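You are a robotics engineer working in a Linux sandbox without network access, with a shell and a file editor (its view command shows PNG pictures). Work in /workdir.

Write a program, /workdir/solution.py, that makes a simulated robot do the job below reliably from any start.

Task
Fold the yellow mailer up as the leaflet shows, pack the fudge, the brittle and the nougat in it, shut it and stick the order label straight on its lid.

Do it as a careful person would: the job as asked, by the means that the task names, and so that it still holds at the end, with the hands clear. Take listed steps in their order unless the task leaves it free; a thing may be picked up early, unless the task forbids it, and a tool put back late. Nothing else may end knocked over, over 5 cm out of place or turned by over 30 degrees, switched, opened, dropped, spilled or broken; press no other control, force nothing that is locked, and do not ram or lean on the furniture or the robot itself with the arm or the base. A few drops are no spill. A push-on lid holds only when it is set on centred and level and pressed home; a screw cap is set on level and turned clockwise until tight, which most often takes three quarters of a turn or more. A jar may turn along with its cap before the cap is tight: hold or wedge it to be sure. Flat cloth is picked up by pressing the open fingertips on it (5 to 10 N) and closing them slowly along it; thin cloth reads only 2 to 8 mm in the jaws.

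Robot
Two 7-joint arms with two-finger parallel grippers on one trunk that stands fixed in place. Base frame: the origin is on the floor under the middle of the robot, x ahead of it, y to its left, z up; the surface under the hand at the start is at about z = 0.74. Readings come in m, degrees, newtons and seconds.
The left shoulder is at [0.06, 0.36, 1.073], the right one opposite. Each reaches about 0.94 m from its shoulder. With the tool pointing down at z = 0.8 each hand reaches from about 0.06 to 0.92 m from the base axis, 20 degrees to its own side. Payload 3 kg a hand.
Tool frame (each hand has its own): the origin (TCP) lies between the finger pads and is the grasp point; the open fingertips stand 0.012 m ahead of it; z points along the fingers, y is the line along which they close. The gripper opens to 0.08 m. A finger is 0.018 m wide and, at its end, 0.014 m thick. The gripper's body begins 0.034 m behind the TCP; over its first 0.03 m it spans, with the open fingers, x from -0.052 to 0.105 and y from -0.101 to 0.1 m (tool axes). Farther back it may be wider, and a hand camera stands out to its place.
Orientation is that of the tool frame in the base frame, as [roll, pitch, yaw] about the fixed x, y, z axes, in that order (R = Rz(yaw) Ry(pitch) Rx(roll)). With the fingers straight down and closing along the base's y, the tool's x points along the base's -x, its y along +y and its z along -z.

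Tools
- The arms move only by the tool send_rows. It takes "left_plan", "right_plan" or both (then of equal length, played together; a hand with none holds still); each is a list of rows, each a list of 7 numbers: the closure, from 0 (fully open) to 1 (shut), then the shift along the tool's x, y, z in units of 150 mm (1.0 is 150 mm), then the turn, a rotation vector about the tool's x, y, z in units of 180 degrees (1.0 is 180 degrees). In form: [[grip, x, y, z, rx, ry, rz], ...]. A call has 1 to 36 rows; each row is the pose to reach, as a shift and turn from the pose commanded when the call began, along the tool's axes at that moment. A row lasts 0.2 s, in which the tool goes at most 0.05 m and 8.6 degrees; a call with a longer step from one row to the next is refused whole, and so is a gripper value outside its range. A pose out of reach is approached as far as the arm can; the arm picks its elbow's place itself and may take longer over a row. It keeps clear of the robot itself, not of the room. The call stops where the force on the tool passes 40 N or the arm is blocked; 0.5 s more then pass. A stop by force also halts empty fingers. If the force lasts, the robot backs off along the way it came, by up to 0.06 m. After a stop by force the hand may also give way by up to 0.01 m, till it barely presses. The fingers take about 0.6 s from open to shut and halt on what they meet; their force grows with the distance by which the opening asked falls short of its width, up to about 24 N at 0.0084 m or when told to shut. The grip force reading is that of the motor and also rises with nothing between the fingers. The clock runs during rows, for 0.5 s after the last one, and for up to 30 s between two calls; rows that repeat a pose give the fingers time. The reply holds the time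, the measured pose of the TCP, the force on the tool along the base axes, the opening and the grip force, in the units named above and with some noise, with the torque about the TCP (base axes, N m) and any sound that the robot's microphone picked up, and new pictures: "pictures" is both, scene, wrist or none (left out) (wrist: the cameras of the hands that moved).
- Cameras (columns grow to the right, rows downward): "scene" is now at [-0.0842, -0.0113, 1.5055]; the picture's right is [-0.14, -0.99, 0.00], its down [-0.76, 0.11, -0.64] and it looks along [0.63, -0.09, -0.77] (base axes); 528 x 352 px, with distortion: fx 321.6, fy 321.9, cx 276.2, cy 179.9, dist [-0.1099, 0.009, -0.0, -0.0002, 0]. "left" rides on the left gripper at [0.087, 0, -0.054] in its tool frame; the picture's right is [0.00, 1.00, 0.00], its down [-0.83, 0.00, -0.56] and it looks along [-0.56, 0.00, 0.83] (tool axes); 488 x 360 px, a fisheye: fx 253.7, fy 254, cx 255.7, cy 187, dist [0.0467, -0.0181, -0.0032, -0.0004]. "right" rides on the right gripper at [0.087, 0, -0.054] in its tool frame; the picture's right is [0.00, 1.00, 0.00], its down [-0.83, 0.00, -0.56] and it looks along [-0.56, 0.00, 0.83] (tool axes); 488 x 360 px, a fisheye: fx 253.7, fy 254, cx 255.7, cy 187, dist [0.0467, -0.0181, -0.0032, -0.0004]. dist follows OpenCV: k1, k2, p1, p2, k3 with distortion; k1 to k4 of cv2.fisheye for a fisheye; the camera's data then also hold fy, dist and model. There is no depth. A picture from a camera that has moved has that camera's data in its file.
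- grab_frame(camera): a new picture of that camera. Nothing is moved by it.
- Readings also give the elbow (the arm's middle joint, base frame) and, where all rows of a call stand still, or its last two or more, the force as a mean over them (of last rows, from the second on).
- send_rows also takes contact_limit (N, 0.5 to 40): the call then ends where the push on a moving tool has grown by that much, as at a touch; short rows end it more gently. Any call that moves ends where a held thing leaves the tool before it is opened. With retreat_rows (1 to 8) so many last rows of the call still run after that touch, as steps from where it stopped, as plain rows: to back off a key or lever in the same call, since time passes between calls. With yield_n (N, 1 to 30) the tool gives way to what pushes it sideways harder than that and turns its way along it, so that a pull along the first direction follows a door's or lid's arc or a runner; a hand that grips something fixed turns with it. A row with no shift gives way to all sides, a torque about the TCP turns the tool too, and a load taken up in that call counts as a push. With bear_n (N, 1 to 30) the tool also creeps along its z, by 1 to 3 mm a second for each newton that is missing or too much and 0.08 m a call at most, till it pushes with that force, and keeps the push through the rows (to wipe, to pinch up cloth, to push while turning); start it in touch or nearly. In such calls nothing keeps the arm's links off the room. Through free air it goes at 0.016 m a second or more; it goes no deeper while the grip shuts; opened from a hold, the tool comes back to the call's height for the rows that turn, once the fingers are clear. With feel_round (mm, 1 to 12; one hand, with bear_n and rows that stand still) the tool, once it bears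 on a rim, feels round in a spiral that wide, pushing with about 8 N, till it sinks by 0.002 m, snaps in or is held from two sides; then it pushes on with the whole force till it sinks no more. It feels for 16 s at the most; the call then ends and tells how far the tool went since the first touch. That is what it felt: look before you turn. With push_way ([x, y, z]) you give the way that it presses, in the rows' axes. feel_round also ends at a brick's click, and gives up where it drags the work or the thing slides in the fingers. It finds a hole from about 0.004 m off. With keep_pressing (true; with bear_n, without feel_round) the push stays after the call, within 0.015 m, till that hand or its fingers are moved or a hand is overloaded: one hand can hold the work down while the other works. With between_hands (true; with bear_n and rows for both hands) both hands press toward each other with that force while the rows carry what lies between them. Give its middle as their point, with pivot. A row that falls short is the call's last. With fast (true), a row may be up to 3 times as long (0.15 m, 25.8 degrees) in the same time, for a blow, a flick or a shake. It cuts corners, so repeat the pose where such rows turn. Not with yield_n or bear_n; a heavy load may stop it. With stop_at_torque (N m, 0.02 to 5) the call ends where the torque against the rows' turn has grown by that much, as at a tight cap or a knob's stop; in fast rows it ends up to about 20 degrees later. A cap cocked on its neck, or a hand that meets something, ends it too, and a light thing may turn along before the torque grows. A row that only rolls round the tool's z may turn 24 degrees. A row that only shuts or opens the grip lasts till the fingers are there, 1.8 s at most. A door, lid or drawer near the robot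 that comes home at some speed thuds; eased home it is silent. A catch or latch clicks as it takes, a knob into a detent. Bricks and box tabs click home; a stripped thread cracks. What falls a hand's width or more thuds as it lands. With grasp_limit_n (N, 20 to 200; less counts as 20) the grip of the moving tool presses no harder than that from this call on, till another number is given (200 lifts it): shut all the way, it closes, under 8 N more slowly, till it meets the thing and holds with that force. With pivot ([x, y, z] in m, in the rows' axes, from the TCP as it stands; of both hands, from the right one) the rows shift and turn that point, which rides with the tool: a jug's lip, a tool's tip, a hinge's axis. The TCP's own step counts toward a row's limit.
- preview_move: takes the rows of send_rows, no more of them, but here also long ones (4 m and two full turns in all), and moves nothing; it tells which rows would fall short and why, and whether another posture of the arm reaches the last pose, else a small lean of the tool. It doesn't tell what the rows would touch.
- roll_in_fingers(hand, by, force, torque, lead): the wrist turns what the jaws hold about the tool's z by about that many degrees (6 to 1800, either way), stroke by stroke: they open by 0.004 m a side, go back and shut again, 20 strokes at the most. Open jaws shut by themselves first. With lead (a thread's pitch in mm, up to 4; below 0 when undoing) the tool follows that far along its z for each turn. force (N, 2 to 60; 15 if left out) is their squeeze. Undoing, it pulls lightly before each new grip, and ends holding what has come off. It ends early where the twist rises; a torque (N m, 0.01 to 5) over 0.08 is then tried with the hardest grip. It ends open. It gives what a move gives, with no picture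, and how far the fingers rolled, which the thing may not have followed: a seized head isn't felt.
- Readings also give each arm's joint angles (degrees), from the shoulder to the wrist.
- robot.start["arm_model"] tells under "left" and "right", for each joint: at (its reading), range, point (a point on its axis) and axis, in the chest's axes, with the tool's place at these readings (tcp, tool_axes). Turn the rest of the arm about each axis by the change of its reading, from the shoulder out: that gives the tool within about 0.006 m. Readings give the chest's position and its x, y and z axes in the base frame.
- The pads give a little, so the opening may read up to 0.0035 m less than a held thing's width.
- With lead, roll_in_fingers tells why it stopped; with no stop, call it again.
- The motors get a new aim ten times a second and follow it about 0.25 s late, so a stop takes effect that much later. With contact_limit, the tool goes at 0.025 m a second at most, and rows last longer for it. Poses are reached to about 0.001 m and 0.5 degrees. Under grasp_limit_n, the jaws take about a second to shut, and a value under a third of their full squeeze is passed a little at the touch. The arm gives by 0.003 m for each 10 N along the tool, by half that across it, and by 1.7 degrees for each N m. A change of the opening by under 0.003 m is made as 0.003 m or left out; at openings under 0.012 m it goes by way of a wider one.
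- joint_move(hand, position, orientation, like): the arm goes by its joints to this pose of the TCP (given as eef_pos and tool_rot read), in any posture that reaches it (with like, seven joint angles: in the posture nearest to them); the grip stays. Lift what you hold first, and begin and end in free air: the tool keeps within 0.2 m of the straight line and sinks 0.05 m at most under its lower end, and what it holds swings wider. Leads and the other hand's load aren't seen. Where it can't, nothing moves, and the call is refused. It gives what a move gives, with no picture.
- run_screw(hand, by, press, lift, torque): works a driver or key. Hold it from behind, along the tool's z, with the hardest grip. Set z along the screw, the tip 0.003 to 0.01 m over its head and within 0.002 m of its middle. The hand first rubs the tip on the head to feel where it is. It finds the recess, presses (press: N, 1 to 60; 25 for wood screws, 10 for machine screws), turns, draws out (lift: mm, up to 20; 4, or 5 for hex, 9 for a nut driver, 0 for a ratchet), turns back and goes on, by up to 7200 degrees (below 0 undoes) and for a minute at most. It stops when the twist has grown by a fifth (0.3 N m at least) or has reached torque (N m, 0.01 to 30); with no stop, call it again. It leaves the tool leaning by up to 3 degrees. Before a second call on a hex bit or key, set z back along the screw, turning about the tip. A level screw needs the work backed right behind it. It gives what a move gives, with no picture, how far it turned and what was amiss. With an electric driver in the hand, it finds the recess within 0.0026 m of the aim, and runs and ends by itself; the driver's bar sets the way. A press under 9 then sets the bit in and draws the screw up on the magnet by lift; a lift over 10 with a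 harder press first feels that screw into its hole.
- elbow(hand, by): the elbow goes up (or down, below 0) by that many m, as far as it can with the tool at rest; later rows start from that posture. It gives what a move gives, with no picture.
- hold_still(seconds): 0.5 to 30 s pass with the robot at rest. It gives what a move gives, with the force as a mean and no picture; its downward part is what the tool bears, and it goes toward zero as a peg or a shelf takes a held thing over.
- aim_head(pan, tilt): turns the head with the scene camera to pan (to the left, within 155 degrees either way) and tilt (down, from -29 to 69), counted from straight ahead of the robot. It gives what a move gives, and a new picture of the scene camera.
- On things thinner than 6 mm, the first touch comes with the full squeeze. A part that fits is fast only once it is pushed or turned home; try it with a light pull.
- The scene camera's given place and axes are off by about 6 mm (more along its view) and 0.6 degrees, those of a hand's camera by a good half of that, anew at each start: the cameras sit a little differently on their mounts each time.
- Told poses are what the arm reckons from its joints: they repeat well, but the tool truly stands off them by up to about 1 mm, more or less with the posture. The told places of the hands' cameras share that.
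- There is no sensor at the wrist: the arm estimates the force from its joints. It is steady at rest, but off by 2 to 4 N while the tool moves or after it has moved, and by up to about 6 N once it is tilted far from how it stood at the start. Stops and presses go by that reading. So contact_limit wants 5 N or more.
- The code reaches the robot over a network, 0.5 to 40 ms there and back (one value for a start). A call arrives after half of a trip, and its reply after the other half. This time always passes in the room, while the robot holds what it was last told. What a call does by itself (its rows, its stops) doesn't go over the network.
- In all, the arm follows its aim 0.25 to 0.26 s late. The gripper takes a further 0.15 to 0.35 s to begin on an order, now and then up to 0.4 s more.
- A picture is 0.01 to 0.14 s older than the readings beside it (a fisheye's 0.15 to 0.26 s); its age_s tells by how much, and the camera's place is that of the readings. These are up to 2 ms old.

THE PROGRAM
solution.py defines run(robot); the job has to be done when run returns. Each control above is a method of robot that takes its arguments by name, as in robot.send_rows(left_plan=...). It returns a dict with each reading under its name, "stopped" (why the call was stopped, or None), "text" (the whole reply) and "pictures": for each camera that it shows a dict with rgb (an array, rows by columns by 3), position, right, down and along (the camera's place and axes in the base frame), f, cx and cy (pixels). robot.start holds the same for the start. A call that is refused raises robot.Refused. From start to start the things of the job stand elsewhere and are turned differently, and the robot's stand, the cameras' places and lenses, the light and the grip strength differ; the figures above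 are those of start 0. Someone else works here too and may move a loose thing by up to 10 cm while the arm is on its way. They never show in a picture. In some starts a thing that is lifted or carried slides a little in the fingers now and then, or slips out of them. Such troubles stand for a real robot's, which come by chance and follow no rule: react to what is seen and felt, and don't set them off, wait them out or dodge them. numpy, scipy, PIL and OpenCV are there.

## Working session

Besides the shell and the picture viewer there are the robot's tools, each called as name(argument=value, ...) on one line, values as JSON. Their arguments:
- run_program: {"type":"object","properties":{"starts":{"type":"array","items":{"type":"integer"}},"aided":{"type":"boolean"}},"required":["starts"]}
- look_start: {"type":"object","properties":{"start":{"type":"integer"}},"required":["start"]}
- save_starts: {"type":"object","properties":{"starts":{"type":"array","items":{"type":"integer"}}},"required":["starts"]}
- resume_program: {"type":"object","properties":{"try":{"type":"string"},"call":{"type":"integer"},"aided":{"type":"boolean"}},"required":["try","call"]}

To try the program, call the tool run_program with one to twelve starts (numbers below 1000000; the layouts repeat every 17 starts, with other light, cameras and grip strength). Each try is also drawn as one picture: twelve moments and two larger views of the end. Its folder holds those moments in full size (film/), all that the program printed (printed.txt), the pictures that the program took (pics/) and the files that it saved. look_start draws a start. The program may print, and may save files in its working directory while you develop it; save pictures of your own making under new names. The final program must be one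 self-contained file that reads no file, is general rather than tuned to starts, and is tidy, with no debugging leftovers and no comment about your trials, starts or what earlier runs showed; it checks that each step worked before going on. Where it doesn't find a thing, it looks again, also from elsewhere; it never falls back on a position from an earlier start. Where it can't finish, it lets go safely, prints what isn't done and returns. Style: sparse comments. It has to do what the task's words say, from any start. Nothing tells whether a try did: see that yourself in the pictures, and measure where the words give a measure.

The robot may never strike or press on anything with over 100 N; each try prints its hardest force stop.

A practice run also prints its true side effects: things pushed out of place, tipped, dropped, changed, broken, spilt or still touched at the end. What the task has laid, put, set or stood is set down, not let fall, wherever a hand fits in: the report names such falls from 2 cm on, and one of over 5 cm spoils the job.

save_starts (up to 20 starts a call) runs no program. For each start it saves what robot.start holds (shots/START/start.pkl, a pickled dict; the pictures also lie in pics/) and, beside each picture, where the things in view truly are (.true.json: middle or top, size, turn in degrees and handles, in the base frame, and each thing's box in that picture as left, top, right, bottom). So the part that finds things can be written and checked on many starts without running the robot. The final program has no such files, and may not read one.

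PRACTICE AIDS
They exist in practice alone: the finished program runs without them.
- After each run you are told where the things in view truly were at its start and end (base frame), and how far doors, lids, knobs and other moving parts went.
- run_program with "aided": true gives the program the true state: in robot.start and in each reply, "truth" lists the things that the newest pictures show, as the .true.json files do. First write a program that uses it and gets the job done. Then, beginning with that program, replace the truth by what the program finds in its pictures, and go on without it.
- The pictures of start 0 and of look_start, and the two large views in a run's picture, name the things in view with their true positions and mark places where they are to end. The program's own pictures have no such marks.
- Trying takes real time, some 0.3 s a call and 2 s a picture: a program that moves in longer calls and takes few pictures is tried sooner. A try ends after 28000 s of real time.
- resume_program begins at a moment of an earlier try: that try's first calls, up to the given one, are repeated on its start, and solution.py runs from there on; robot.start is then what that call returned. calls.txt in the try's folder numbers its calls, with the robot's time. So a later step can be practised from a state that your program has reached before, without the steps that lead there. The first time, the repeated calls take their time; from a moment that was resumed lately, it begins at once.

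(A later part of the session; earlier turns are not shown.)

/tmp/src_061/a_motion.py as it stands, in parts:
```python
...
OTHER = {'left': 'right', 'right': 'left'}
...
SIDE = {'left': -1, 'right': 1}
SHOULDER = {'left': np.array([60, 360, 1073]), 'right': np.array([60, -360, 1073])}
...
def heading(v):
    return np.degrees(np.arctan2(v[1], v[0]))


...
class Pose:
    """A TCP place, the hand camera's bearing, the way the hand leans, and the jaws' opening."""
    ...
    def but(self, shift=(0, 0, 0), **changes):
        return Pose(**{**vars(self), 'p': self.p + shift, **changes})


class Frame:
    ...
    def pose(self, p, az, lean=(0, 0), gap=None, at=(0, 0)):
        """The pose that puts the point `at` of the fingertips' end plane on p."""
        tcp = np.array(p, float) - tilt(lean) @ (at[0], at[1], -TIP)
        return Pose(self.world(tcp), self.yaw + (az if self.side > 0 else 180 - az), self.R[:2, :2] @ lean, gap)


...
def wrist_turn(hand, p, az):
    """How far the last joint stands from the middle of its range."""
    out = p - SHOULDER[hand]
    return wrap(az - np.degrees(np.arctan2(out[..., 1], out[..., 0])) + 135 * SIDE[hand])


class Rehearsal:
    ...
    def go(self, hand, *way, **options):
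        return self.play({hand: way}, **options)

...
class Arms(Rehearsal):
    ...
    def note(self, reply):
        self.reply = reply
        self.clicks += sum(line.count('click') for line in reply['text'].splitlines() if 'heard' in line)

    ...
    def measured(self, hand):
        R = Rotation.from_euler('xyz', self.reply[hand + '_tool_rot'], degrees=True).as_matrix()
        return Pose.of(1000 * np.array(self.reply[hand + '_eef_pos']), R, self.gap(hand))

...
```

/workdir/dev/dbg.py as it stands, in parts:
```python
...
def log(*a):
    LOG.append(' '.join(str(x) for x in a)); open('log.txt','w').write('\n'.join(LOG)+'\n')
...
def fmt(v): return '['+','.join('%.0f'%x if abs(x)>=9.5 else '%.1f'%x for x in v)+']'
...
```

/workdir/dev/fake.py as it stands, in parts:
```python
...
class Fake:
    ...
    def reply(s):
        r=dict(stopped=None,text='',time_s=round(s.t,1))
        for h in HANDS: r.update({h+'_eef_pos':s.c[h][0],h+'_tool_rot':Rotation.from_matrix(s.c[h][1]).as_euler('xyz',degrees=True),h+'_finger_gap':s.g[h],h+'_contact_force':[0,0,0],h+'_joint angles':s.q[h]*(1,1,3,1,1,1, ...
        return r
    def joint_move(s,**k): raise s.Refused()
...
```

```bash
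cd /workdir; cat src/g_steps.py dev/dbg.py; cat lg
```

```text
LABEL_PLACE = 24, 0
STRIP = ('outer', 'top', 'inner')


def ears(wall, t):
    return {(wall + ' ear', side): t for side in (1, -1)}


def strip(side, *angles):
    return dict(zip([(name, side) for name in STRIP], angles))


def edge_angle(folds):
    """How steeply the flap's edge stands over the back wall's crease."""
    angles = np.cumsum([folds[name] for name in ('back', 'lid', 'flap')])
    return heading([(59.5, 114.3, 52.8) @ f(angles) for f in (cos, sin)])


def lid_lean(folds):
    return folds['back'] + folds['lid'] - 90


def wall_gestures(hand, side):
    def play(a, B):
        crack_front(a, B, OTHER[hand])
        raise_front(a, B, OTHER[hand])
        crack_back(a, B, hand)
        raise_back(a, B, hand)
        fold_back(a, B, hand, side)
    return Sweep(play, {'front': 0}, 90 + 90 * SIDE[hand], 16)


def side_gestures(side, folds):
    def play(a, B):
        pinch_front(a, B, HAND[-side], -side)
        for gesture in (back_ear, front_ear, lean_lid):
            gesture(a, B, side)
        (first_side if side > 0 else second_side)(a, B, side, {**folds, **strip(side, 0, 0, 0)})
    return Sweep(play, folds, -90, 4)


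def lid_gestures(folds):
    def play(a, B):
        for side in (1, -1):
            pinch_side(a, B, -side)
            turn_wing(a, B, side)
            squeeze_wing(a, B, side)
        bend_flap(a, B, 1)
        shut_lid(a, B, 1)
        lay_label(a, B.sub(*LABEL_PLACE))
    return Sweep(play, folds, -90, 4)


class Job(Cell):
    def until(self, done, attempt, *guesses, tries=4):
        """Repeats the attempt until the mailer is seen to be as it should."""
        for n in range(tries):
            if done(self.box.folds):
                return
            try:
                attempt(self.box.folds, n)
            except Blocked as trouble:
                log('BLOCKED', trouble)
                self.withdraw()
            self.watch(*guesses)
        if not done(self.box.folds):
            raise Failed('the card does not stay folded')

    def place_for_walls(self):
        return self.bring({(hand, side): wall_gestures(hand, side) for hand in HANDS for side in (1, -1)})

    def fold_front_wall(self):
        def attempt(folds, n):
            hand = OTHER[self.place_for_walls()[0]]
            if folds['front'] < 10:
                self.perform(crack_front, hand)
                raise_front(self.arms, self.box.frame, hand)
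            else:
                self.perform(raise_front, hand, folds['front'])
        self.until(lambda folds: folds['front'] > 75, attempt,
                   [{'front': t, **ears('front', -26 * (t > 80))} for t in arc(0, 98, 7)])

    def fold_back_wall(self):
        tops = iter((153, 157, 160, 160, 160, 160))

        def attempt(folds, n):
            (hand, side), edge = self.place_for_walls(), edge_angle(folds)
            if edge > 18:
                self.perform(fold_back, hand, side, edge - 6, next(tops))
            elif edge > 4:
                self.perform(raise_back, hand, edge)
            else:
                self.perform(crack_back, hand)
                raise_back(self.arms, self.box.frame, hand)
        self.until(lambda folds: folds['back'] > 76, attempt,
                   [{'back': t, 'lid': 6 * (t > 10), **ears('back', -20 * (t > 78))} for t in arc(0, 98, 3.5)], tries=6)

    def place(self, goal):
        self.persist(lambda: (self.watch(), self.bring({None: goal})))

    def fold_side_walls(self):
        for side in (1, -1):
            self.place(side_gestures(side, self.box.folds))
            self.fold_side(side)
        self.let_go()
        self.place(lid_gestures(self.box.folds))

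    def fold_side(self, side):
        def hold():
            self.hold(pinch_front, HAND[-side], -side, hand=HAND[-side])

        def lean_back(limit):
            def attempt(folds, n):
                hold()
                self.perform(lean_lid, side, lid_lean(folds), 27 + 6 * n)
            self.until(lambda folds: lid_lean(folds) < limit, attempt, span('lid', -21, 14))

        def turn_in(name, gesture, *guesses):
            def attempt(folds, n):
                hold()
                self.perform(gesture, side)
            self.until(lambda folds: folds[name, side] > 50, attempt, span((name, side), -28, 91), *guesses)

        def wall(folds, n):
            hold()
            self.perform(first_side if side > 0 else second_side, side, folds)
            if side > 0:
                self.holder = None
            if self.arms.clicks == clicks:
                self.arms.wait(20)
        if side < 0:
            lean_back(2)
        turn_in('back ear', back_ear, span('back', 70, 91))
        turn_in('front ear', front_ear)
        lean_back(3)
        latched = {**strip(side, 90, 90, 90), 'front': 90, 'back': 90, ('front ear', side): 90, ('back ear', side): 90}
        clicks = self.arms.clicks
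        self.until(lambda folds: folds['outer', side] > 80 and self.arms.clicks > clicks, wall,
                   [{**self.box.folds, **folds} for folds in (latched, *[strip(side, t, k, k) for t in arc(0, 70, 10) for k in (0, 25, 50)])])

    def pack(self, name, u):
        for _ in range(5):
            try:
                self.travel({'right': self.station('right')})
                self.look()
                az, width = self.take(name)
                if width > 40:
                    self.set_aside(name, self.box.frame.o[None], az, width)
                    continue
                put_in(self.arms, self.box.frame, 'left', u)
                del self.sweets[name]
                packed(self, name)
                return
            except Blocked as trouble:
                log('BLOCKED', trouble)
                self.withdraw()
        raise Failed(f'the {name} keeps slipping away')

    def pack_sweets(self):
        for name, u in zip(SWEETS, (43, -43, 0)):
            self.pack(name, u)

    def shut(self):
        for side in (-1, 1):
            def wing(folds, n):
                self.hold(pinch_side, -side, hand=HAND[-side])
                if folds['wing', side] < 45:
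                    self.perform(turn_wing, side, lid_lean(folds), max(folds['wing', side], 0))
                self.perform(squeeze_wing, side)
            self.until(lambda folds: folds['wing', side] > 80, wing, span(('wing', side), 0, 105), span('lid', -21, 14))

        def flap(folds, n):
            self.hold(pinch_side, -1, hand='left')
            self.perform(bend_flap, 1, lid_lean(folds), folds['flap'])

        def lid(folds, n):
            if folds['lid'] > 68:
                self.perform(press_lid, 1, min(folds['lid'], 86) - 4)
            else:
                self.hold(pinch_side, -1, hand='left')
                self.perform(shut_lid, 1, lid_lean(folds))
                self.holder = None
        self.until(lambda folds: folds['flap'] > 45, flap, [{'lid': t, 'flap': k} for t in arc(-28, 7, 7) for k in arc(0, 84, 12)])
        self.until(lambda folds: folds['lid'] > 86, lid, [{'lid': t, 'flap': 88 if t > 70 else 60} for t in arc(-21, 91, 7)])

    def sight_label(self, frame, h):
        """The label's frame as the right hand's camera sees it from over this place, or None."""
        for _ in range(2):
            self.travel({'right': frame.pose((0, -20, h + 55), -90, gap=80)})
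            view, = self.views('right')
            found, share = fit_label(view, frame, h)
            labelled(self, view, found, share)
            if share > 0.75:
                return found
            frame = found

    def stick_label(self):
        for n in range(4):
            try:
                self.travel(ASIDE)
                self.look()
                scene, = self.views('scene')
                F = self.sight_label(find_label(scene, self.table.open) or self.label, FEEDER)
                if not F:
                    continue
                self.perform(lambda a, _: peel(a, F, 'right'))
                self.look()
                self.perform(lambda a, B: lay_label(a, B.sub(*LABEL_PLACE)))
                self.watch()
                F = self.sight_label(self.box.frame.sub(*LABEL_PLACE), 60)
                if F:
                    self.perform(lambda a, _: smooth_label(a, F, 'right'))
                    return
            except Blocked as trouble:
                log('BLOCKED', trouble)
                self.withdraw()
        raise Failed('the label was not seen on the lid')


def run(robot):
    job = Job(Spy(robot))
    steps = [('find the things', job.survey), ('fold the front wall', job.fold_front_wall),
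             ('fold the back wall', job.fold_back_wall), ('fold the side walls', job.fold_side_walls),
             ('pack the sweets', job.pack_sweets), ('shut the mailer', job.shut), ('stick the label on', job.stick_label)]
    steps = staged(job, steps)
    try:
        while steps:
            steps[0][1]()
            steps.pop(0)
    except (Failed, Blocked, robot.Refused) as trouble:
        print(f'Not done ({trouble}):', ', '.join(name for name, _ in steps)); log(traceback.format_exc())
    with suppress(Blocked, robot.Refused):
        job.withdraw()
        job.travel(ASIDE)

import pickle, time, traceback
LOG=[]; KNOWN={}; DATA=[]; T0=time.time(); TRUST=True
def log(*a):
    LOG.append(' '.join(str(x) for x in a)); open('log.txt','w').write('\n'.join(LOG)+'\n')
def short(n): return ''.join(w[0] for w in n[14:].split())
KEY={'front':'fw','back':'bw','lid':'l','flap':'tf'}
for s_,n_ in ((1,'r'),(-1,'l')): KEY.update({(k_,s_):n_+v_ for k_,v_ in (('front ear','fe'),('back ear','be'),('wing','lw'),('outer','ow'),('top','wt'),('inner','iw'))})
def note(r):
    for t in r.get('truth') or []: KNOWN[t['name']]=t
def angs(r): return {short(t['name']):t['now'] for t in r.get('truth') or [] if 'now' in t}
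def frame_of(t): return Frame((t['centre'][0]*1000,t['centre'][1]*1000,740),t['yaw'])
def fmt(v): return '['+','.join('%.0f'%x if abs(x)>=9.5 else '%.1f'%x for x in v)+']'
def rep(a,tag):
    if not isinstance(a,Arms): return
    tag=re.sub(r'\{.*\}','',tag); tag=re.sub(r'np.float64\((-?\d+)\.\d*\)',r'\1',re.sub(r'<[^>]*object[^>]*>','',tag)); r=a.reply; note(r); t=KNOWN.get('yellow mailer'); s=''; F=frame_of(t) if t else ROOM
    for h in HANDS:
        p=F.local(a.measured(h).p)
        if p[2]<240: s+=f" {h[0].upper()}{fmt(p)} F{fmt(np.array(r[h+'_contact_force'])@F.R)} g{a.gap(h):.1f}/{r[h+'_grip_force']:.0f}"
    if tag[:2] in('==','ST'): s+=''.join(' '+h[0]+str([round(q) for q in r[h+'_joint angles']]).replace(' ','') for h in HANDS if h+'_joint angles' in r)
    extra=[l[:200] for l in r['text'].split('\n') if 'as far as' in l or 'heard' in l]
    log(tag,r['time_s'],' '.join(f'{k}={v:.0f}' for k,v in angs(r).items() if abs(v)>2.4 and abs(v-90)>2.4),f"<{F.o[0]:.0f},{F.o[1]:.0f} y{F.yaw:.0f} t{t['tilt']}>" if t else '',s,*extra)
class Spy:
    def __init__(s,robot): s.r=robot; s.start=robot.start; s.Refused=robot.Refused; s.fresh={}; s.n=0; note(robot.start)
    def __getattr__(s,name):
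        def call(**k):
            r=getattr(s.r,name)(**k); note(r); s.n+=1
            if name!='grab_frame': s.fresh={}
            s.fresh.update(angs(r)); return r
        return call
def keep(c,kind,views,**more):
    DATA.append(dict(kind=kind,views=[(v.picture,v.mount.copy()) for v in views],known=dict(KNOWN),fresh=dict(c.robot.fresh),t=c.arms.reply['time_s'],**more))
    pickle.dump(DATA[-1],open('look%03d.pkl'%len(DATA),'wb'))
def miss(f,name,span=360):
    return fmt([*frame_of(KNOWN[name]).local(f.o)[:2],wrap(f.yaw-KNOWN[name]['yaw'],span)]) if f and name in KNOWN else (f and fmt([*f.o[:2],f.yaw]))
def seen(c,views,guesses,box,share):
    keep(c,'look',views,guesses=guesses,prior=(c.box.frame.o,c.box.frame.yaw,c.box.folds)); A=c.robot.fresh
    names={n for g in guesses for n in g[0]}|{n for n in KEY if abs(A.get(KEY[n],box.folds[n])-box.folds[n])>5}
    log(f'look#{len(DATA)} call {c.robot.n} t={c.arms.reply["time_s"]} rt={time.time()-T0:.0f} share={share:.2f}',miss(box.frame,'yellow mailer'),*[f"{KEY[n]}={box.folds[n]:.0f}/{A.get(KEY[n],np.nan):.0f}" for n in KEY if n in names])
    if TRUST or not A: return box,share
    F=frame_of(KNOWN['yellow mailer'])
    return box.but(F if apart(F,box.frame)>6 else None,{n:A[KEY[n]] for n in KEY if abs(A.get(KEY[n],box.folds[n])-box.folds[n])>5}),1
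def surveyed(c,views,share):
    keep(c,'survey',views); log('survey',c.arms.reply['time_s'],round(share,2),miss(c.box.frame,'yellow mailer'),miss(c.label,'order label'))
def preview(a,hand,*way):
    path=a.interpolate({hand:way},60,20)[hand]
    t=a.robot.preview_move(**{hand+'_plan':a.rows(hand,path[:36])})['text']; return f'{len(path)} '+t[:260].replace('\n',' ')

def sighted(c,name,view,found):
    keep(c,'sweet',[view],name=name); log(f'sweet#{len(DATA)}',name,miss(found,name,180))
def planned(c,hold,frames,costs,now):
    log(f'plan rt={time.time()-T0:.0f}',hold,len(frames),fmt([*frames[-1].o[:2],frames[-1].yaw]),min(costs,key=costs.get),'%.1f now %.1f'%(min(costs.values()),now))
def packed(c,name):
    keep(c,'packed',c.views('left'),name=name)
    t=KNOWN.get(name)
    if t: B=frame_of(KNOWN['yellow mailer']); log('packed',name,fmt(B.local(1000*np.array(t['centre']))),round(wrap(t['yaw']-B.yaw,180)),t.get('tilt'))
def labelled(c,view,found,share):
    keep(c,'label',[view]); log(f'label#{len(DATA)} share={share:.2f}',miss(found,'order label'),fmt([*c.box.frame.local(found.o)[:2],wrap(found.yaw-c.box.frame.yaw)]))
def state(c):
    fr=lambda f:(f.o,f.yaw)
    return dict(maps=c.table.maps,box=fr(c.box.frame),folds=c.box.folds,label=fr(c.label),sweets={k:fr(f) for k,f in c.sweets.items()},mounts=c.mounts)
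def restore(c,d):
    c.table=Table.__new__(Table); c.table.maps=d['maps']; c.box=Mailer(Frame(*d['box']),d['folds']); c.label=Frame(*d['label'])
    c.sweets={k:Frame(*f) for k,f in d['sweets'].items()}; c.mounts=d['mounts']
FIRST,LAST,SAVED=0,6,None
def staged(c,steps):
    def wrapped(i,name,f):
        def g():
            f(); pickle.dump(state(c),open(f'cell{i}.pkl','wb')); log(f'#### {name} done, call {c.robot.n}, t={c.arms.reply["time_s"]}, rt={time.time()-T0:.0f}')
        return name,g
    if SAVED: restore(c,SAVED)
    return [wrapped(i,*s) for i,s in enumerate(steps) if FIRST<=i<=LAST]
#!/bin/bash
# lg START [regex]: log of the latest run on that start (RUN=nnn for another)
d=$(ls -d /workdir/runs/${RUN}*_start$1 | tail -1); echo $d
grep -E "${2:-.}" $d/log.txt | grep -v '^  ' | sed -E 's/ out of reach, approached as far as the arm can//; s/; the commanded pose is now the measured one//; s/ \(the readings are from after the stop\)//; s/the arm would meet //g; s/ degrees//g; s/short by //g; s/ rt=[0-9]+//; s/\/nan//g' | if [ -z "$P" ]; then sed -E 's/ g[0-9.\/]+//g; s/ ([LR])\[[^]]*\] F/ \1/g'; else cat; fi | cut -c1-${W:-190}
```

```bash
cd /workdir; cat src/b_vision.py src/b_vthings.py
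```

```text
def rectangle(u0, u1, v0, v1):
    return [(u0, v0), (u1, v0), (u1, v1), (u0, v1)]


def dieline():
    """Each panel of the flat mailer: the panel it hangs on, a point and the axis of its crease, its outline."""
    ear = np.array([(95, 61), (145, 61), (149, 65), (149, 99), (124, 114), (95, 115.5)])
    wing = np.array([(87, 120), (100, 123), (112, 132), (125, 150), (135, 168), (135, 207), (87, 224)])
    corner = np.array([(81, 232.7), (81, 266), (79, 274), (73, 282), (62, 285.5)])
    notch = [(10 * cos(t), 10 * sin(t) - 117.3) for t in range(180, -1, -45)]
    panels = {'floor': (None, (0, 0), (1, 0), rectangle(-98.3, 98.3, -58.9, 58.9)),
              'front': ('floor', (0, -58.9), (-1, 0), [(-95, -58.9), (-95, -117.3), *notch, (95, -117.3), (95, -58.9)]),
              'back': ('floor', (0, 58.9), (1, 0), rectangle(-95, 95, 58.9, 118.4)),
              'lid': ('back', (0, 118.4), (1, 0), rectangle(-87, 87, 118.4, 232.7)),
              'flap': ('lid', (0, 232.7), (1, 0), [*corner, *corner[::-1] * (-1, 1)])}
    for side in (1, -1):
        for name, parent, u, shape in (
                ('front ear', 'front', 94.9, ear * (1, -1)), ('back ear', 'back', 94.9, ear), ('wing', 'lid', 87, wing),
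                ('outer', 'floor', 98.3, rectangle(98.3, 157.4, -60, 60)),
                ('top', ('outer', side), 157.4, rectangle(157.4, 164.1, -56, 56)),
                ('inner', ('top', side), 164.1, [(164.1, -56), (222, -53), (222, 53), (164.1, 56)])):
            panels[name, side] = parent, (side * u, 0), (0, -side), np.array(shape) * (side, 1)
    return panels


def rim(shape, step=6):
    """Points along an outline, and the outward normal at each."""
    a = np.c_[shape, np.zeros(len(shape))]
    b = np.roll(a, -1, 0)
    sense = np.sign(np.cross(a, b)[:, 2].sum())
    points, normals = [], []
    for p, q in zip(a, b):
        n = int(np.ceil(np.linalg.norm(q - p) / step))
        points += list(p + np.arange(n)[:, None] / n * (q - p))
        normals += [sense * np.cross(q - p, (0, 0, 1)) / np.linalg.norm(q - p)] * n
    return np.array(points), np.array(normals)


PANELS = dieline()
RIMS = {name: rim(panel[3]) for name, panel in PANELS.items()}
CARD = 2.8


class Mailer:
    """Where the mailer's floor lies and how far each crease is folded."""

    def __init__(self, frame, folds=None):
        self.frame, self.folds = frame, {**dict.fromkeys(list(PANELS)[1:], 0.), **(folds or {})}

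    def but(self, frame=None, folds=None):
        return Mailer(frame or self.frame, {**self.folds, **(folds or {})})

    def faces(self):
        """Per panel its outline, the outward normals and the normal of its face, in the room."""
        placed, faces = {None: (self.frame.R, self.frame.world((0, 0, CARD / 2)))}, []
        for name, (parent, point, axis, _) in PANELS.items():
            R, origin = placed[parent]
            fold, point = turn(self.folds.get(name, 0) * np.array([*axis, 0])), np.array([*point, 0])
            R, origin = placed[name] = R @ fold, origin + R @ (point - fold @ point)
            faces.append((RIMS[name][0] @ R.T + origin, RIMS[name][1] @ R.T, R[:, 2]))
        return faces


def sample(image, pixels, outside=0):
    x, y = (np.float32(pixels[..., i]).reshape(len(pixels), -1) for i in (0, 1))
    values = cv2.remap(image, x, y, cv2.INTER_LINEAR, borderValue=outside)
    return values.reshape(pixels.shape[:-1] + image.shape[2:])


def coolness(rgb):
    return (rgb[..., 2] - rgb[..., 0]) / (rgb.sum(2) + 30)


class View:
    """A picture, balanced on the table's blue. `mount` is its camera's shift, turn and edge bias against what is told."""

    def __init__(self, picture, mount):
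        self.picture, self.mount = picture, mount
        self.place = 1000 * np.array(picture['position'])
        self.axes = np.array([picture[k] for k in ('right', 'down', 'along')]).T
        rgb = np.float32(picture['rgb'])
        cool = coolness(cv2.blur(rgb, (5, 5)))
        table = cool >= 0.7 * np.percentile(np.r_[cool[cool > 0.03], 0.1], 70)
        self.rgb = rgb * np.float32((100, 126, 160) / np.median(rgb[table], 0)) if table.mean() > 0.03 else rgb
        soft = cv2.GaussianBlur(self.rgb, (0, 0), 0.6)
        self.hue, self.saturation, self.value = cv2.cvtColor(soft / 160, cv2.COLOR_RGB2HSV).transpose(2, 0, 1)
        self.blue = np.float32((coolness(soft) > 0.075) & (abs(self.hue - 215) < 30))
        self.yellow = np.float32((abs(self.hue - 48) < 12) & (self.saturation > 0.5) & (self.value > 0.15))
        self.yellowness = self.rgb[..., :2].min(2) - self.rgb[..., 2]

    def project(self, points):
        d = ((points - self.place) @ self.axes - self.mount[:3]) @ turn(self.mount[3:6])
        c, k = self.picture, self.picture['dist']
        radius = np.hypot(d[..., 0], d[..., 1]) + 1e-9
        t = np.minimum(np.arctan2(radius, d[..., 2]), 1.3 if c['model'] == 'fisheye' else 1.0)
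        if c['model'] == 'fisheye':
            xy = d[..., :2] * (t * np.polyval([*k[3::-1], 1], t * t) / radius)[..., None]
        else:
            xy = d[..., :2] * (np.tan(t) / radius)[..., None]
            r2 = (xy * xy).sum(-1, keepdims=True)
            skew = np.array([k[3], k[2]])
            xy = xy * (np.polyval([k[4], k[1], k[0], 1], r2) + 2 * xy @ skew[:, None]) + r2 * skew
        return xy * (c['f'], c['fy']) + (c['cx'], c['cy'])

    def plan(self, image, frame, u, v, h):
        """The image as a map of the level plane at height h, with rows along u and columns along v."""
        return sample(image, self.project(frame.world(np.stack(np.broadcast_arrays(u[:, None], v, h), -1))))

    def lit(self, faces, thickness):
        return np.vstack([p + np.sign((self.place - p[0]) @ face) * face * thickness / 2 for p, _, face in faces])

    def mask(self, faces):
        mask = np.zeros(self.blue.shape, np.uint8)
        ends = np.cumsum([len(face[0]) for face in faces])
        for outline in np.split(np.int32(self.project(self.lit(faces, CARD)) * 8), ends[:-1]):
            cv2.fillPoly(mask, [outline], 1, shift=3)
        return mask

    def match(self, faces):
        return float(((self.yellow - self.blue) * self.mask(faces)).sum())

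    def edges(self, faces, thickness, reach, shade, inside, outside):
        """Which outline points show as an edge within reach pixels, where, the normals there, and how many should."""
        points, normals = self.lit(faces, thickness), np.vstack([face[1] for face in faces])
        planes = np.vstack([np.cross(n, face) for _, n, face in faces])
        at = self.project(points)
        along = self.project(points + planes) - at
        across = along[:, ::-1] * (1, -1) / (np.linalg.norm(along, axis=1, keepdims=True) + 1e-9)
        across *= np.sign(((self.project(points + normals) - at) * across).sum(1, keepdims=True))
        bare = sample(np.float32(self.mask(faces)), at[:, None] + across[:, None] * [[2.5], [5]], 1).max(1) < 0.5
        steps = np.arange(-reach - 5, reach + 5.1, 0.5)
        lines = at[:, None] + across[:, None] * steps[:, None]
        profile, ins, outs = (sample(image, lines) for image in (shade, inside, outside))
        drop = profile[:, 8:-12] - profile[:, 12:-8]
        good = drop * (ins[:, 6:-14] > 0.5) * (np.maximum(outs[:, 15:-5], outs[:, 20:]) > 0.5)
        good *= 1 - 0.4 * abs(steps[10:-10]) / reach
        best = good.argmax(1)
        k = np.flatnonzero(bare & (good.max(1) > 12) & (best > 0) & (best < drop.shape[1] - 1))
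        a, b, c = (drop[k, best[k] + i] for i in (-1, 0, 1))
        shift = steps[10 + best[k]] + np.clip(0.25 * (c - a) / np.maximum(2 * b - a - c, 1e-3), -0.5, 0.5)
        due = bare & (sample(np.maximum(inside, outside), lines[:, [len(steps) // 2 - 6, len(steps) // 2 + 6]]).min(1) > 0.5)
        return k, at[k] + across[k] * shift[:, None], across[k], due


def fit(views, faces, start, spread, thickness, images, reaches=(10, 6, 4, 3, 3)):
    """Fits the outline faces(x) to the edges in the views. Returns x, its errors and the share of edges that agree."""
    x = np.array(start, float)
    for reach in reaches:
        now = faces(x)
        found = [view.edges(now, thickness, reach, *images(view)) for view in views]

        def misses(y):
            shape = faces(y)
            return [((view.project(view.lit(shape, thickness)[k]) - at) * across).sum(1) + view.mount[6]
                    for view, (k, at, across, _) in zip(views, found)]
        miss = np.concatenate(misses(x))
        J = np.array([(np.concatenate(misses(x + d)) - miss) / 0.01 for d in 0.01 * np.eye(len(x))]).T
        step, prior = np.zeros(len(x)), 1 / np.square(spread)
        for scale in np.geomspace(reach, reach / 5, 6):
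            weights = 0.5 / (1 + np.square((miss + J @ step) / scale))
            H = J.T * weights @ J + np.diag(prior)
            step = -np.linalg.solve(H, J.T @ (weights * miss) + prior * (x - start))
        x += step
    near = sum((due[k] & (abs(m) < 1.5)).sum() for m, (k, _, _, due) in zip(misses(x), found))
    return x, np.sqrt(np.diag(np.linalg.inv(H))), near / max(sum(f[3].sum() for f in found), 40)


def card_images(view):
    return view.yellowness, view.yellow, view.blue


def slide(views, box, reach, swing):
    """The nearby place at which the mailer covers the most yellow and the least table."""
    for step, by in ((15, 6), (5, 2), (2, 1)):
        faces = box.faces()
        points = np.vstack([np.vstack([0.9 * p[::3] + 0.1 * p.mean(0), 0.5 * (p[::8] + p.mean(0))]) for p, _, _ in faces])
        middle = points.mean(0) * (1, 1, 0)
        line = np.arange(-(reach // step), reach // step + 1) * step
        shifts = np.array([(x, y, 0) for x in line for y in line])
        angles = np.arange(-(swing // by), swing // by + 1) * by
        scores = np.array([sum(sample(view.yellow - view.blue, view.project(
            (points - middle) @ spin(a).T + middle + shifts[:, None])).sum(1) for view in views) for a in angles])
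        i, j = np.unravel_index(np.argmax(scores - 0.01 * (abs(angles)[:, None] + abs(shifts).sum(1))), scores.shape)
        box = box.but(Frame(spin(angles[i]) @ (box.frame.o - middle) + middle + shifts[j], box.frame.yaw + angles[i]))
        reach, swing = step, by
    return box


def refine(views, box, loose):
    """The mailer fitted to the views with the creases in `loose` free, and the share of its edges that agree."""
    def shaped(x):
        return box.but(Frame((*x[:2], TABLE), x[2]), dict(zip(loose, x[3:])))
    start = [*box.frame.o[:2], box.frame.yaw, *(box.folds[name] for name in loose)]
    x, _, share = fit(views, lambda x: shaped(x).faces(), start, [20, 20, 10, *loose.values()], CARD, card_images)
    return shaped(x), share


def calibrate(views, box):
    """Fits the flat mailer and all the cameras' mounts together."""
    mounts = list({id(view.mount): view.mount for view in views}.values())
    spread = [(4, 4, 4, 0.5, 0.5, 0.5, 0.3)] * len(mounts)

    def faces(x):
        for mount, values in zip(mounts, x[3:].reshape(-1, 7)):
            mount[:] = values
        return Mailer(Frame((*x[:2], TABLE), x[2])).faces()
    start = np.r_[box.frame.o[:2], box.frame.yaw, np.zeros(7 * len(mounts))]
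    x, _, share = fit(views, faces, start, np.r_[30, 30, 10, np.ravel(spread)], CARD, card_images, (16, 10, 6, 4, 3, 3))
    return Mailer(Frame((*x[:2], TABLE), x[2])), share


def find_blank(view):
    x, y = np.arange(100, 1000, 5.), np.arange(-700, 700, 5.)
    blobs, count = ndimage.label(ndimage.binary_opening(view.plan(view.yellow, ROOM, x, y, CARD) > 0.5, iterations=2))
    sizes = np.bincount(blobs.ravel(), minlength=2)[1:] * 25
    if sizes.max() < 40000:
        return None
    i, j = np.mean(np.nonzero(blobs == sizes.argmax() + 1), 1)
    return slide([view], Mailer(Frame((x[0] + 5 * i, y[0] + 5 * j - 50, TABLE), 0)), 45, 180)


def track(views, box, guesses):
    """Follows the mailer from its last known state, with a wider search if it is not found close by."""
    loose = {**dict.fromkeys(box.folds, 2), **{name: 15 for guess in guesses for name in guess[0]}}
    best = box, -1

    def choose(box):
        for guess in guesses:
            box = max((box.but(folds=folds) for folds in guess), key=lambda b: sum(view.match(b.faces()) for view in views))
        return box
    box = choose(box)
    for reach, swing in ((0, 0), (30, 6), (135, 42)):
        found = refine(views, choose(slide(views, box, reach, swing)) if reach else box, loose)
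        best = max(best, found, key=lambda pair: pair[1])
        if best[1] > 0.8:
            break
    return best


SWEETS = {'fudge': (350, 21, 74), 'brittle': (25, 11, 70), 'nougat': (130, 45, 66)}
LABEL = rim(rectangle(-28, 28, -40, 40), 3)
FEEDER = 75


def spots(frame, u, v):
    return frame.world(np.stack(np.broadcast_arrays(u[:, None], v, 0), -1))


def best_match(layers, masks, allowed, near, u, v, size, angles):
    """Turns and shifts a template over the layers; masks(u, v) gives its regions and their weights for each layer."""
    line = np.arange(-(size // (u[1] - u[0])), size // (u[1] - u[0]) + 1) * (u[1] - u[0])
    grid = np.stack(np.meshgrid(line, line, indexing='ij'), -1)
    best = 0, None
    for yaw in angles:
        kernels = [sum(w * m / m.sum() for w, m in regions) for regions in masks(*(grid @ spin(yaw)[:2, :2]).transpose(2, 0, 1))]
        score = allowed * sum(cv2.filter2D(np.float32(layer), -1, kernel) for layer, kernel in zip(layers, kernels))
        i, j = np.unravel_index(score.argmax(), score.shape)
        if score[i, j] > best[0]:
            best = score[i, j], near.sub(u[i], v[j], yaw)
    return best


def find_sweet(view, name, where, near=ROOM, reach=None):
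    """A frame on the middle of the sweet with u along it, or None. `where` tells at which points it may lie."""
    u, v = (np.arange(-reach, reach, 1.5),) * 2 if reach else (np.arange(150, 1000, 3.), np.arange(-750, 850, 3.))
    colours = {k: (abs(wrap(view.hue - hue)) < width) * np.clip(5 * view.saturation - 1, 0, 1)
               for k, (hue, width, _) in SWEETS.items()}
    thing = (1 - view.blue) * (1 - view.yellow)
    layers = [view.plan(np.float32(image), near, u, v, 10) for image in (thing, 2 * colours[name] - sum(colours.values()))]
    length = SWEETS[name][2] / 2

    def masks(u, v):
        body, wide = (abs(u) < length + 2) & (abs(v) < 22), (abs(u) < length + 12) & (abs(v) < 32)
        return [(1, body), (-0.9, wide & ~body)], [(1, body & ((abs(u) > length - 8) | (abs(v) > 12))), (-0.7, wide & ~body)]
    coloured = ndimage.uniform_filter(layers[1], int(76 / (u[1] - u[0]))) > 0.03
    score, found = best_match(layers, masks, coloured & where(spots(near, u, v)), near, u, v, 60, range(0, 180, 3 if reach else 10))
    return found if score > 0.75 else None


def paper_images(view):
    paper = np.float32((view.saturation < 0.33) & (view.value > 0.4)) * (1 - view.blue)
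    return view.rgb.min(2), paper, 1 - paper


def fit_label(view, frame, h):
    """The label's frame, with v away from its barcode, and the share of its edges that agree."""
    def face(x):
        placed = Frame((*x[:2], TABLE), x[2])
        return [(placed.world(LABEL[0] + (0, 0, h)), LABEL[1] @ placed.R.T, np.array([0, 0, 1.]))]
    x, _, share = fit([view], face, [*frame.o[:2], frame.yaw], [20, 20, 15], 0, paper_images, (20, 12, 6, 4, 3))
    return Frame((*x[:2], TABLE), x[2]), share


def find_label(view, where):
    """The label's frame on its feeder, or None."""
    x, y = np.arange(150, 1000, 4.), np.arange(-850, 750, 4.)
    dark = np.float32(view.value < 0.55)
    layers = [view.plan(image, ROOM, x, y, FEEDER) for image in (paper_images(view)[1] * (1 - dark), dark, view.blue)]

    def masks(u, v):
        paper, case = (abs(u) < 28) & (abs(v) < 40), (abs(u) < 60) & (abs(v - 43) < 59)
        around = (abs(u) < 80) & (abs(v - 33) < 90) & ~paper & ~case
        return [(1, paper)], [(1, case & ~paper), (-0.2, around)], [(0.4, around)]
    score, found = best_match(layers, masks, where(spots(ROOM, x, y)), ROOM, x, y, 132, range(0, 360, 5))
    return found if score > 1.5 else None


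def largest(mask, least=0):
    blobs, _ = ndimage.label(mask)
    sizes = np.bincount(blobs.ravel(), minlength=2)[1:]
    return np.isin(blobs, 1 + np.flatnonzero(sizes >= max(least * sizes.max(), 1) if least else sizes == max(sizes.max(), 1)))


def hull(mask):
    filled = np.zeros(mask.shape, np.uint8)
    return cv2.fillConvexPoly(filled, cv2.convexHull(cv2.findNonZero(np.uint8(mask))), 1) > 0 if mask.any() else mask


class Table:
    """Maps of how far each place is from the table's edge, the leaflet and the feeder."""
    x, y = np.arange(0, 1200, 5.), np.arange(-900, 900, 5.)

    def __init__(self, view, blank):
        dark = view.value < 0.55
        blue, other = (view.plan(np.float32(image), ROOM, self.x, self.y, 0) > 0.5
                       for image in (view.blue, (1 - view.blue) * (1 - view.mask(blank.faces())) * ~dark))
        top = hull(largest(ndimage.binary_opening(blue, iterations=2), 0.15))
        leaflet = ndimage.binary_opening(ndimage.binary_fill_holes(other & top), np.ones((13, 13)))
        leaflet = ndimage.binary_dilation(largest(leaflet), iterations=5, mask=other & top)
        self.maps = {'edge': self.distance(~top) - 12, 'leaflet': self.distance(hull(leaflet))}

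    @staticmethod
    def distance(taken):
        if not taken.any():
            return np.full(taken.shape, 999, np.float32)
        return np.float32(5 * (ndimage.distance_transform_edt(~taken) - ndimage.distance_transform_edt(taken)))

    def add_feeder(self, label):
        u, v, _ = label.local(spots(ROOM, self.x, self.y)).transpose(2, 0, 1)
        self.maps['feeder'] = self.distance((abs(u) < 62) & (abs(v - 43) < 61) | (abs(u) < 30) & (abs(v) < 42))

    def room(self, kind, points):
        i, j = (np.clip(np.int32((points[..., n] - axis[0]) / 5 + 0.5), 0, len(axis) - 1) for n, axis in enumerate((self.x, self.y)))
        return self.maps[kind][i, j]

    def open(self, points):
        return (self.room('edge', points) > 0) & (self.room('leaflet', points) > 0)
```

```bash
cd /workdir; cat dev/arm.py; cat dev/fake.py; cat dev/y1.py dev/ed.py dev/o.py
```

```text
"""Batched arm model: clearance between the arms over a grid of placements."""
import sys,glob,pickle,numpy as np
sys.path.insert(0,'/workdir/dev')
def load():
    g={'rep':lambda *a:None,'log':lambda *a:None}
    exec(''.join(open(f).read() for f in sorted(glob.glob('/workdir/src/*.py'))),g); return g
from oa2 import caps,sd,X0,NAMES,AM
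from scipy.spatial.transform import Rotation as Rot
def bfk(h,q):
    a=AM[h]; n=len(q); R=np.tile(np.eye(3),(n,1,1)); t=np.tile([0,0,1073.],(n,1)); P=[]; A=[]
    for i in range(7):
        p=1000*np.array(a['point'][i]); ax=np.array(a['axis'][i]); ax=ax/np.linalg.norm(ax); P.append(R@p+t); A.append(R@ax)
        K=np.cross(np.eye(3),ax); th=np.radians(q[:,i]-a['at'][i])[:,None,None]; r=np.eye(3)+np.sin(th)*K+(1-np.cos(th))*(K@K)
        t=t+(R@(p-r@p)[...,None])[...,0]; R=R@r
    return R@(1000*np.array(a['tcp']))+t,R@np.array(a['tool_axes']).T,np.stack(P,1),np.stack(A,1)
def bik(h,q,p,R,n=2,pull=0):
    lim=np.array(AM[h]['range'])
    for _ in range(n):
        p0,R0,P,A=bfk(h,q); E=R@R0.transpose(0,2,1); e=np.c_[(p-p0)/1000,.15*np.c_[E[:,2,1]-E[:,1,2],E[:,0,2]-E[:,2,0],E[:,1,0]-E[:,0,1]]]
        J=np.concatenate([np.cross(A,(p0[:,None]-P)/1000),.3*A],2).transpose(0,2,1); Ji=J.transpose(0,2,1)@np.linalg.inv(J@J.transpose(0,2,1)+1e-5*np.eye(6))
        z=np.zeros(q.shape); z[:,2]=-pull*np.radians(q[:,2]); z=z[...,None]
        q=np.clip(q+np.clip(np.degrees((Ji@e[...,None]+z-Ji@(J@z))[...,0]),-15,15),lim[:,0],lim[:,1])
    return q,np.linalg.norm(e,axis=1)*1000
def bframes(h,q):
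    p,R,P,A=bfk(h,q); w=P[:,5]; f=A[:,4]*np.sign((A[:,4]*(P[:,3]-w)).sum(1))[:,None]; z=R[:,:,2]
    o=P[:,6]-w; o-=z*(o*z).sum(1)[:,None]; o/=np.linalg.norm(o,axis=1)[:,None]
    return dict(p=p,R=R,w=w,f=f,s=A[:,5],o=o,z=z)
TR=[]
XL=X0.copy(); XL[:3,[0,2]]*=-1
def clearance(q,gap):
    a,b=(caps(bframes(h,q[h]),X,np.full(len(q[h]),gap[h])) for h,X in(('left',XL),('right',X0)))
    d=sd(a[:,:,None,0],a[:,:,None,1],b[:,None,:,0],b[:,None,:,1])-X0[:,4][:,None]-X0[:,4]
    TR.append((d,{h:q[h].copy() for h in q}))
    link=np.minimum(d[:,:4].min((1,2)),d[:,:,:4].min((1,2))); return link,d[:,4:,4:].min((1,2))
def trial(g,play,places,pull=0,out3=0):
    """places: (n,3) x,y,yaw. Returns per place: link clearance, hand clearance, IK miss, max|j5|, and the step of the least clearance."""
    r=g['Rehearsal'](); play(r,g['ROOM']); r.steps=fine(g,r.steps); places=np.array(places,float); n=len(places); Z=Rot.from_euler('z',places[:,2:],degrees=True).as_matrix(); O=np.c_[places[:,:2],np.zeros(n)]
    q={}; last={}; gap={}; out=np.c_[np.full((n,2),999.),np.zeros((n,3))]
    for k,s in enumerate(r.steps):
        new=[h for h in s if last.get(h) is not s[h]]
        for h in new:
            P=s[h]; p=Z@P.p+O; R=Z@P.R; gap[h]=P.gap if P.gap is not None else gap.get(h,0)
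            if h not in q:
                sd_=g['SIDE'][h]; out_=p-g['SHOULDER'][h]; b=np.degrees(np.arctan2(out_[:,1],out_[:,0])); best=None
                w=g['wrist_turn'](h,p,P.az+places[:,2]); top=p*(1,1,0)+(0,0,1005)
                q[h],e=bik(h,np.c_[sd_*b-(o3:=out3[h] if isinstance(out3,dict) else out3),np.tile([10,o3,130,0,45],(n,1)),-45-sd_*w],top,Z@P.but(lean=(0,0)).R,10)
                for t in np.linspace(.2,1,5): q[h],e=bik(h,q[h],top+t*(p-top),Z@P.but(lean=P.lean*t).R,3)
            far=h in last and (np.linalg.norm(last[h].p-P.p)>30 or np.trace(last[h].R.T@P.R)<2.95)
            old=q[h]; q[h],e=bik(h,q[h],p,R,3,pull); out[:,3]=np.maximum(out[:,3],abs(q[h]-old).max(1)*(h in last)); last[h]=P
            out[:,2]=np.maximum(out[:,2],e)
        if len(q)==2 and new:
            l,hh=clearance(q,gap); m=np.minimum(l,hh); out[:,4]=np.where(m<out[:,:2].min(1),k,out[:,4]); out[:,0]=np.minimum(out[:,0],l); out[:,1]=np.minimum(out[:,1],hh)
    return out,r.steps
def table(g,name,play,xs,ys,yaws,**k):
    P=[(x,y,w) for w in yaws for x in xs for y in ys]; o,steps=trial(g,play,P,**k); o=o.reshape(len(yaws),len(xs),len(ys),5)
    print(f'{name}: hands {o[...,1].min():.0f}..{o[...,1].max():.0f}; worst step {np.bincount(o[...,4].astype(int).ravel()).argmax()}/{len(steps)}')
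    for i,x in enumerate(xs): print(f' x{x}',' |'.join(''.join(f"{min(c[0],99):4.0f}" if c[2]<4 else '   X' for c in o[j,i]) for j in range(len(yaws))))

def trace(g,play,place,every=2,**k):
    TR.clear(); o,steps=trial(g,play,[place],**k)
    for i,(d,q) in list(enumerate(TR))[::every]:
        e=d[0].copy(); hh=e[4:,4:].min(); e[4:,4:]=999; a,b=np.unravel_index(e.argmin(),e.shape); print(i,round(e.min()),NAMES[a],NAMES[b],'hands',round(hh),*[q[h][0].round().astype(int).tolist() for h in('left','right')])

def show(g,name,play,places,n,o=35):
    r=trial(g,play,places,out3=o)[0]; print(f'{name:20s}',' |'.join(''.join(f"{min(c[0],99):4.0f}/{c[3]:<2.0f}" if c[2]<5 else '   X   ' for c in row) for row in r.reshape(-1,n,5)))

def fine(g,steps):
    out=[steps[0]]
    for s in steps[1:]:
        o=out[-1]; legs={h:(o[h],s[h]) for h in s if h in o and (np.abs(o[h].p-s[h].p).max()>1e-6 or np.abs(o[h].R-s[h].R).max()>1e-6)}
        n=int(max([1]+[np.ceil(max(np.linalg.norm(a.p-b.p)/15,(abs(g['wrap'](b.az-a.az))+np.linalg.norm(a.lean-b.lean))/3)) for a,b in legs.values()]))
        for t in np.arange(1,n+1)/n: out.append({**s,**o,**{h:g['Pose'](a.p+t*(b.p-a.p),a.az+t*g['wrap'](b.az-a.az),a.lean+t*(b.lean-a.lean),b.gap) for h,(a,b) in legs.items()}})
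    return out
"""Runs solution.py against a kinematic stand-in, with the looks answered from what each gesture should do."""
import sys,os,glob,pickle,time; sys.path.insert(0,'/workdir/dev'); import ik as K
os.makedirs('/tmp/fake',exist_ok=True); os.chdir('/tmp/fake')
exec(open('/workdir/solution.py').read())
S0=pickle.load(open('/workdir/shots/0/start.pkl','rb')); TAG=['']; WORST={}
class Fake:
    class Refused(Exception): pass
    def __init__(s):
        s.q={h:np.array(K.AM[h]['at'],float) for h in HANDS}; s.c={h:list(K.fk(h,s.q[h])[:2]) for h in HANDS}; s.t=0; s.g={h:.08 for h in HANDS}; s.start=s.reply()
    def reply(s):
        r=dict(stopped=None,text='',time_s=round(s.t,1))
        for h in HANDS: r.update({h+'_eef_pos':s.c[h][0],h+'_tool_rot':Rotation.from_matrix(s.c[h][1]).as_euler('xyz',degrees=True),h+'_finger_gap':s.g[h],h+'_contact_force':[0,0,0],h+'_joint angles':s.q[h]*(1,1,3,1,1,1,1),h+'_grip_force':9})
        return r
    def joint_move(s,**k): raise s.Refused()
    def elbow(s,**k): s.t+=1; return s.reply()
    def hold_still(s,seconds): s.t+=seconds; return s.reply()
    def send_rows(s,left_plan=None,right_plan=None,fast=False,**k):
        P={h:p for h,p in (('left',left_plan),('right',right_plan)) if p}; n=len(list(P.values())[0]); assert 1<=n<=36 and all(len(p)==n for p in P.values()); base=dict(s.c); m=3 if fast else 1
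        for i in range(n):
            for h in P:
                r=np.array(P[h][i]); p=base[h][0]+base[h][1]@r[1:4]*.15; R=base[h][1]@turn(r[4:]*180)
                assert np.linalg.norm(p-s.c[h][0])<.05*m and Rotation.from_matrix(s.c[h][1].T@R).magnitude()<np.radians(8.6*m),TAG
                s.c[h]=[p,R]; s.g[h]=.08*(1-r[0]); s.q[h],e=K.ik(h,s.q[h],p,R,3*m); w=WORST.setdefault(TAG[0],[0,(99,0),999]); w[0]=max(w[0],e); w[1]=min(w[1],K.margin(h,s.q[h]))
            pts=[]
            for h in HANDS:
                p,R,J,A=K.fk(h,s.q[h]); pts.append(np.array([J[3]+t*(J[5]-J[3]) for t in np.linspace(0,1,6)]+[p-R[:,2]*d for d in (.207,.13)]))
            w[2]=min(w[2],1000*np.linalg.norm(pts[0][:,None]-pts[1],axis=2).min())
        s.t+=.2*n+.5; return s.reply()
def rep(a,tag):
    if tag.startswith('=='): TAG[0]=tag[3:].split('(')[0]+' %d'%len(WORST)
def log(*a):
    if str(a[0]).startswith(('plan','Trace','BLOCK')): print(*a)
def survey(c):
    restore(c,{'folds':{},'mounts':{},**pickle.load(open(sys.argv[1],'rb'))}); c.travel(ASIDE,direct=True)
def perform(c,g,*k):
    real(c,g,*k); n=g.__name__; c.arms.clicks+=2*n.endswith('_side'); f=c.box.folds; s=k[0] if k else 0
    c.box=c.box.but(folds={'crack_front':{'front':90},'crack_back':{'back':28,'lid':8},'fold_back':{'back':88},'back_ear':{('back ear',s):72,**({'back':80} if s==1 else {})},'front_ear':{('front ear',s):83},'lean_lid':{'lid':-2},
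        'first_side':{**strip(s,90,90,90),'back':90},'second_side':strip(s,90,90,90),'squeeze_wing':{('wing',s):91},'bend_flap':{'flap':61,'lid':-14},'shut_lid':{'lid':91,'flap':88}}.get(n,{}))
real=Cell.perform; Cell.perform=perform; Cell.survey=survey; Cell.look=lambda c,*a,**k:None; Cell.views=lambda c,*k:[None]*len(k); Arms.holds=lambda *a:None
Cell.note_sweets=lambda *a:None; Cell.locate=lambda *a:None; keep=lambda *a,**k:None; find_label=lambda *a:None; fit_label=lambda v,f,h:(f,1)
real_take=Cell.take
def take(c,name):
    global find_sweet; find_sweet=lambda *a:c.sweets[name]; TAG[0]='take %s %d'%(name,len(WORST)); print(' ',name[0],fmt(c.sweets[name].o[:2]),fmt(c.grips(name)[0]),end=''); return real_take(c,name)
Cell.take=take
run(Fake())
for k,(e,m,d) in WORST.items():
    if len(sys.argv)>2 and (e>3 or m[0]<4 or d<135): print(f'  ! {k}: err {e:.0f} margin {m[0]:.0f} j{m[1]} arms {d:.0f}')
_rep=rep
def rep(a,tag):
    if isinstance(a,Arms) and tag in('over','laid','above','pressed','open','drawn','end'):
        a.wait(0.5); r=a.robot.grab_frame(camera='left'); a.robot.grab_frame(camera='right'); t=KNOWN.get('order label')
        _rep(a,tag); log('   label',{k:v for k,v in t.items() if k not in('box','name')} if t else None)
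    else: _rep(a,tag)
def run(robot):
    robot=Spy(robot); a=Arms(robot); a.aim['right'].gap=0
    B=Frame((534,19,740),-89); L=B.sub(*LABEL_PLACE)
    a.go('left',Pose((540,300,1005),90,gap=0),step=90,swing=20,fast=True)
    for by in (0.3,):
        r=robot.elbow(hand='left',by=by); a.reply=r; rep(a,'== elbow'); log(r['text'][:300])
    lay_label(a,L)
    a.play({'left':[Pose((540,250,1005),90,gap=80)],'right':[a.aim['right'].but((0,0,60))]})
    a.go('right',L.pose((0,-20,115),-90,gap=80)); rep(a,'end')
    t=KNOWN['order label']; log(B.local(1000*np.array(t['centre'])))
def sub(path, *pairs):
    path='/workdir/'+path; s=open(path).read()
    for a,b in pairs:
        assert s.count(a)==1,(path,a,s.count(a)); s=s.replace(a,b)
    open(path,'w').write(s)
def cut(path,start,new,end=None):
    path='/workdir/'+path; s=open(path).read(); i=s.index(start); j=s.index(end,i+1) if end else len(s); open(path,'w').write(s[:i]+new+s[j:])
TRUST=False
```

```bash
cd /workdir; cat > dev/j1.py <<'EOF'
def run(robot):
    a=Arms(robot); log('wall',time.time())
    def jm(hand,pose,out):
        b=heading(pose.p-SHOULDER[hand]); like=[float(x) for x in (SIDE[hand]*b-out,10,out,130,0,45,-45-SIDE[hand]*wrist_turn(hand,pose.p,pose.az))]
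        t=a.reply['time_s']; o=a.measured(OTHER[hand]).p; w=time.time()
        try: a.note(robot.joint_move(hand=hand,position=(pose.p/1000).tolist(),like=like,orientation=Rotation.from_matrix(pose.R).as_euler('xyz',degrees=True).tolist()))
        except robot.Refused as e: log('refused',e); return
        q=a.reply[hand+'_joint angles']; a.aim[hand]=pose.but(gap=a.aim[hand].gap)
        log(hand,out,'like',fmt(like),'got',fmt(q),'out=%.0f'%((SIDE[hand]*b-q[0]+q[2])/2),'dt %.1f real %.0f'%(a.reply['time_s']-t,time.time()-w),'off',fmt(a.measured(hand).p-pose.p),'other',fmt(a.measured(OTHER[hand]).p-o),a.reply['stopped'],a.reply['text'][:150].replace('\n',' '))
    jm('left',Pose((540,230,1005),90),50)
    jm('right',Pose((540,-230,1005),-90),50)
    jm('right',Pose((540,-230,1005),-90),0)
    jm('right',Pose((540,-230,1005),180),40)
    jm('left',Pose((540,230,1005),0),40)
    a.go('left',Pose((540,230,985),0)); log(fmt(a.reply['left_joint angles']),fmt(a.measured('left').p))
    log('wall',time.time())
EOF
./mk dev/j1.py
```

```text
(no output)
```

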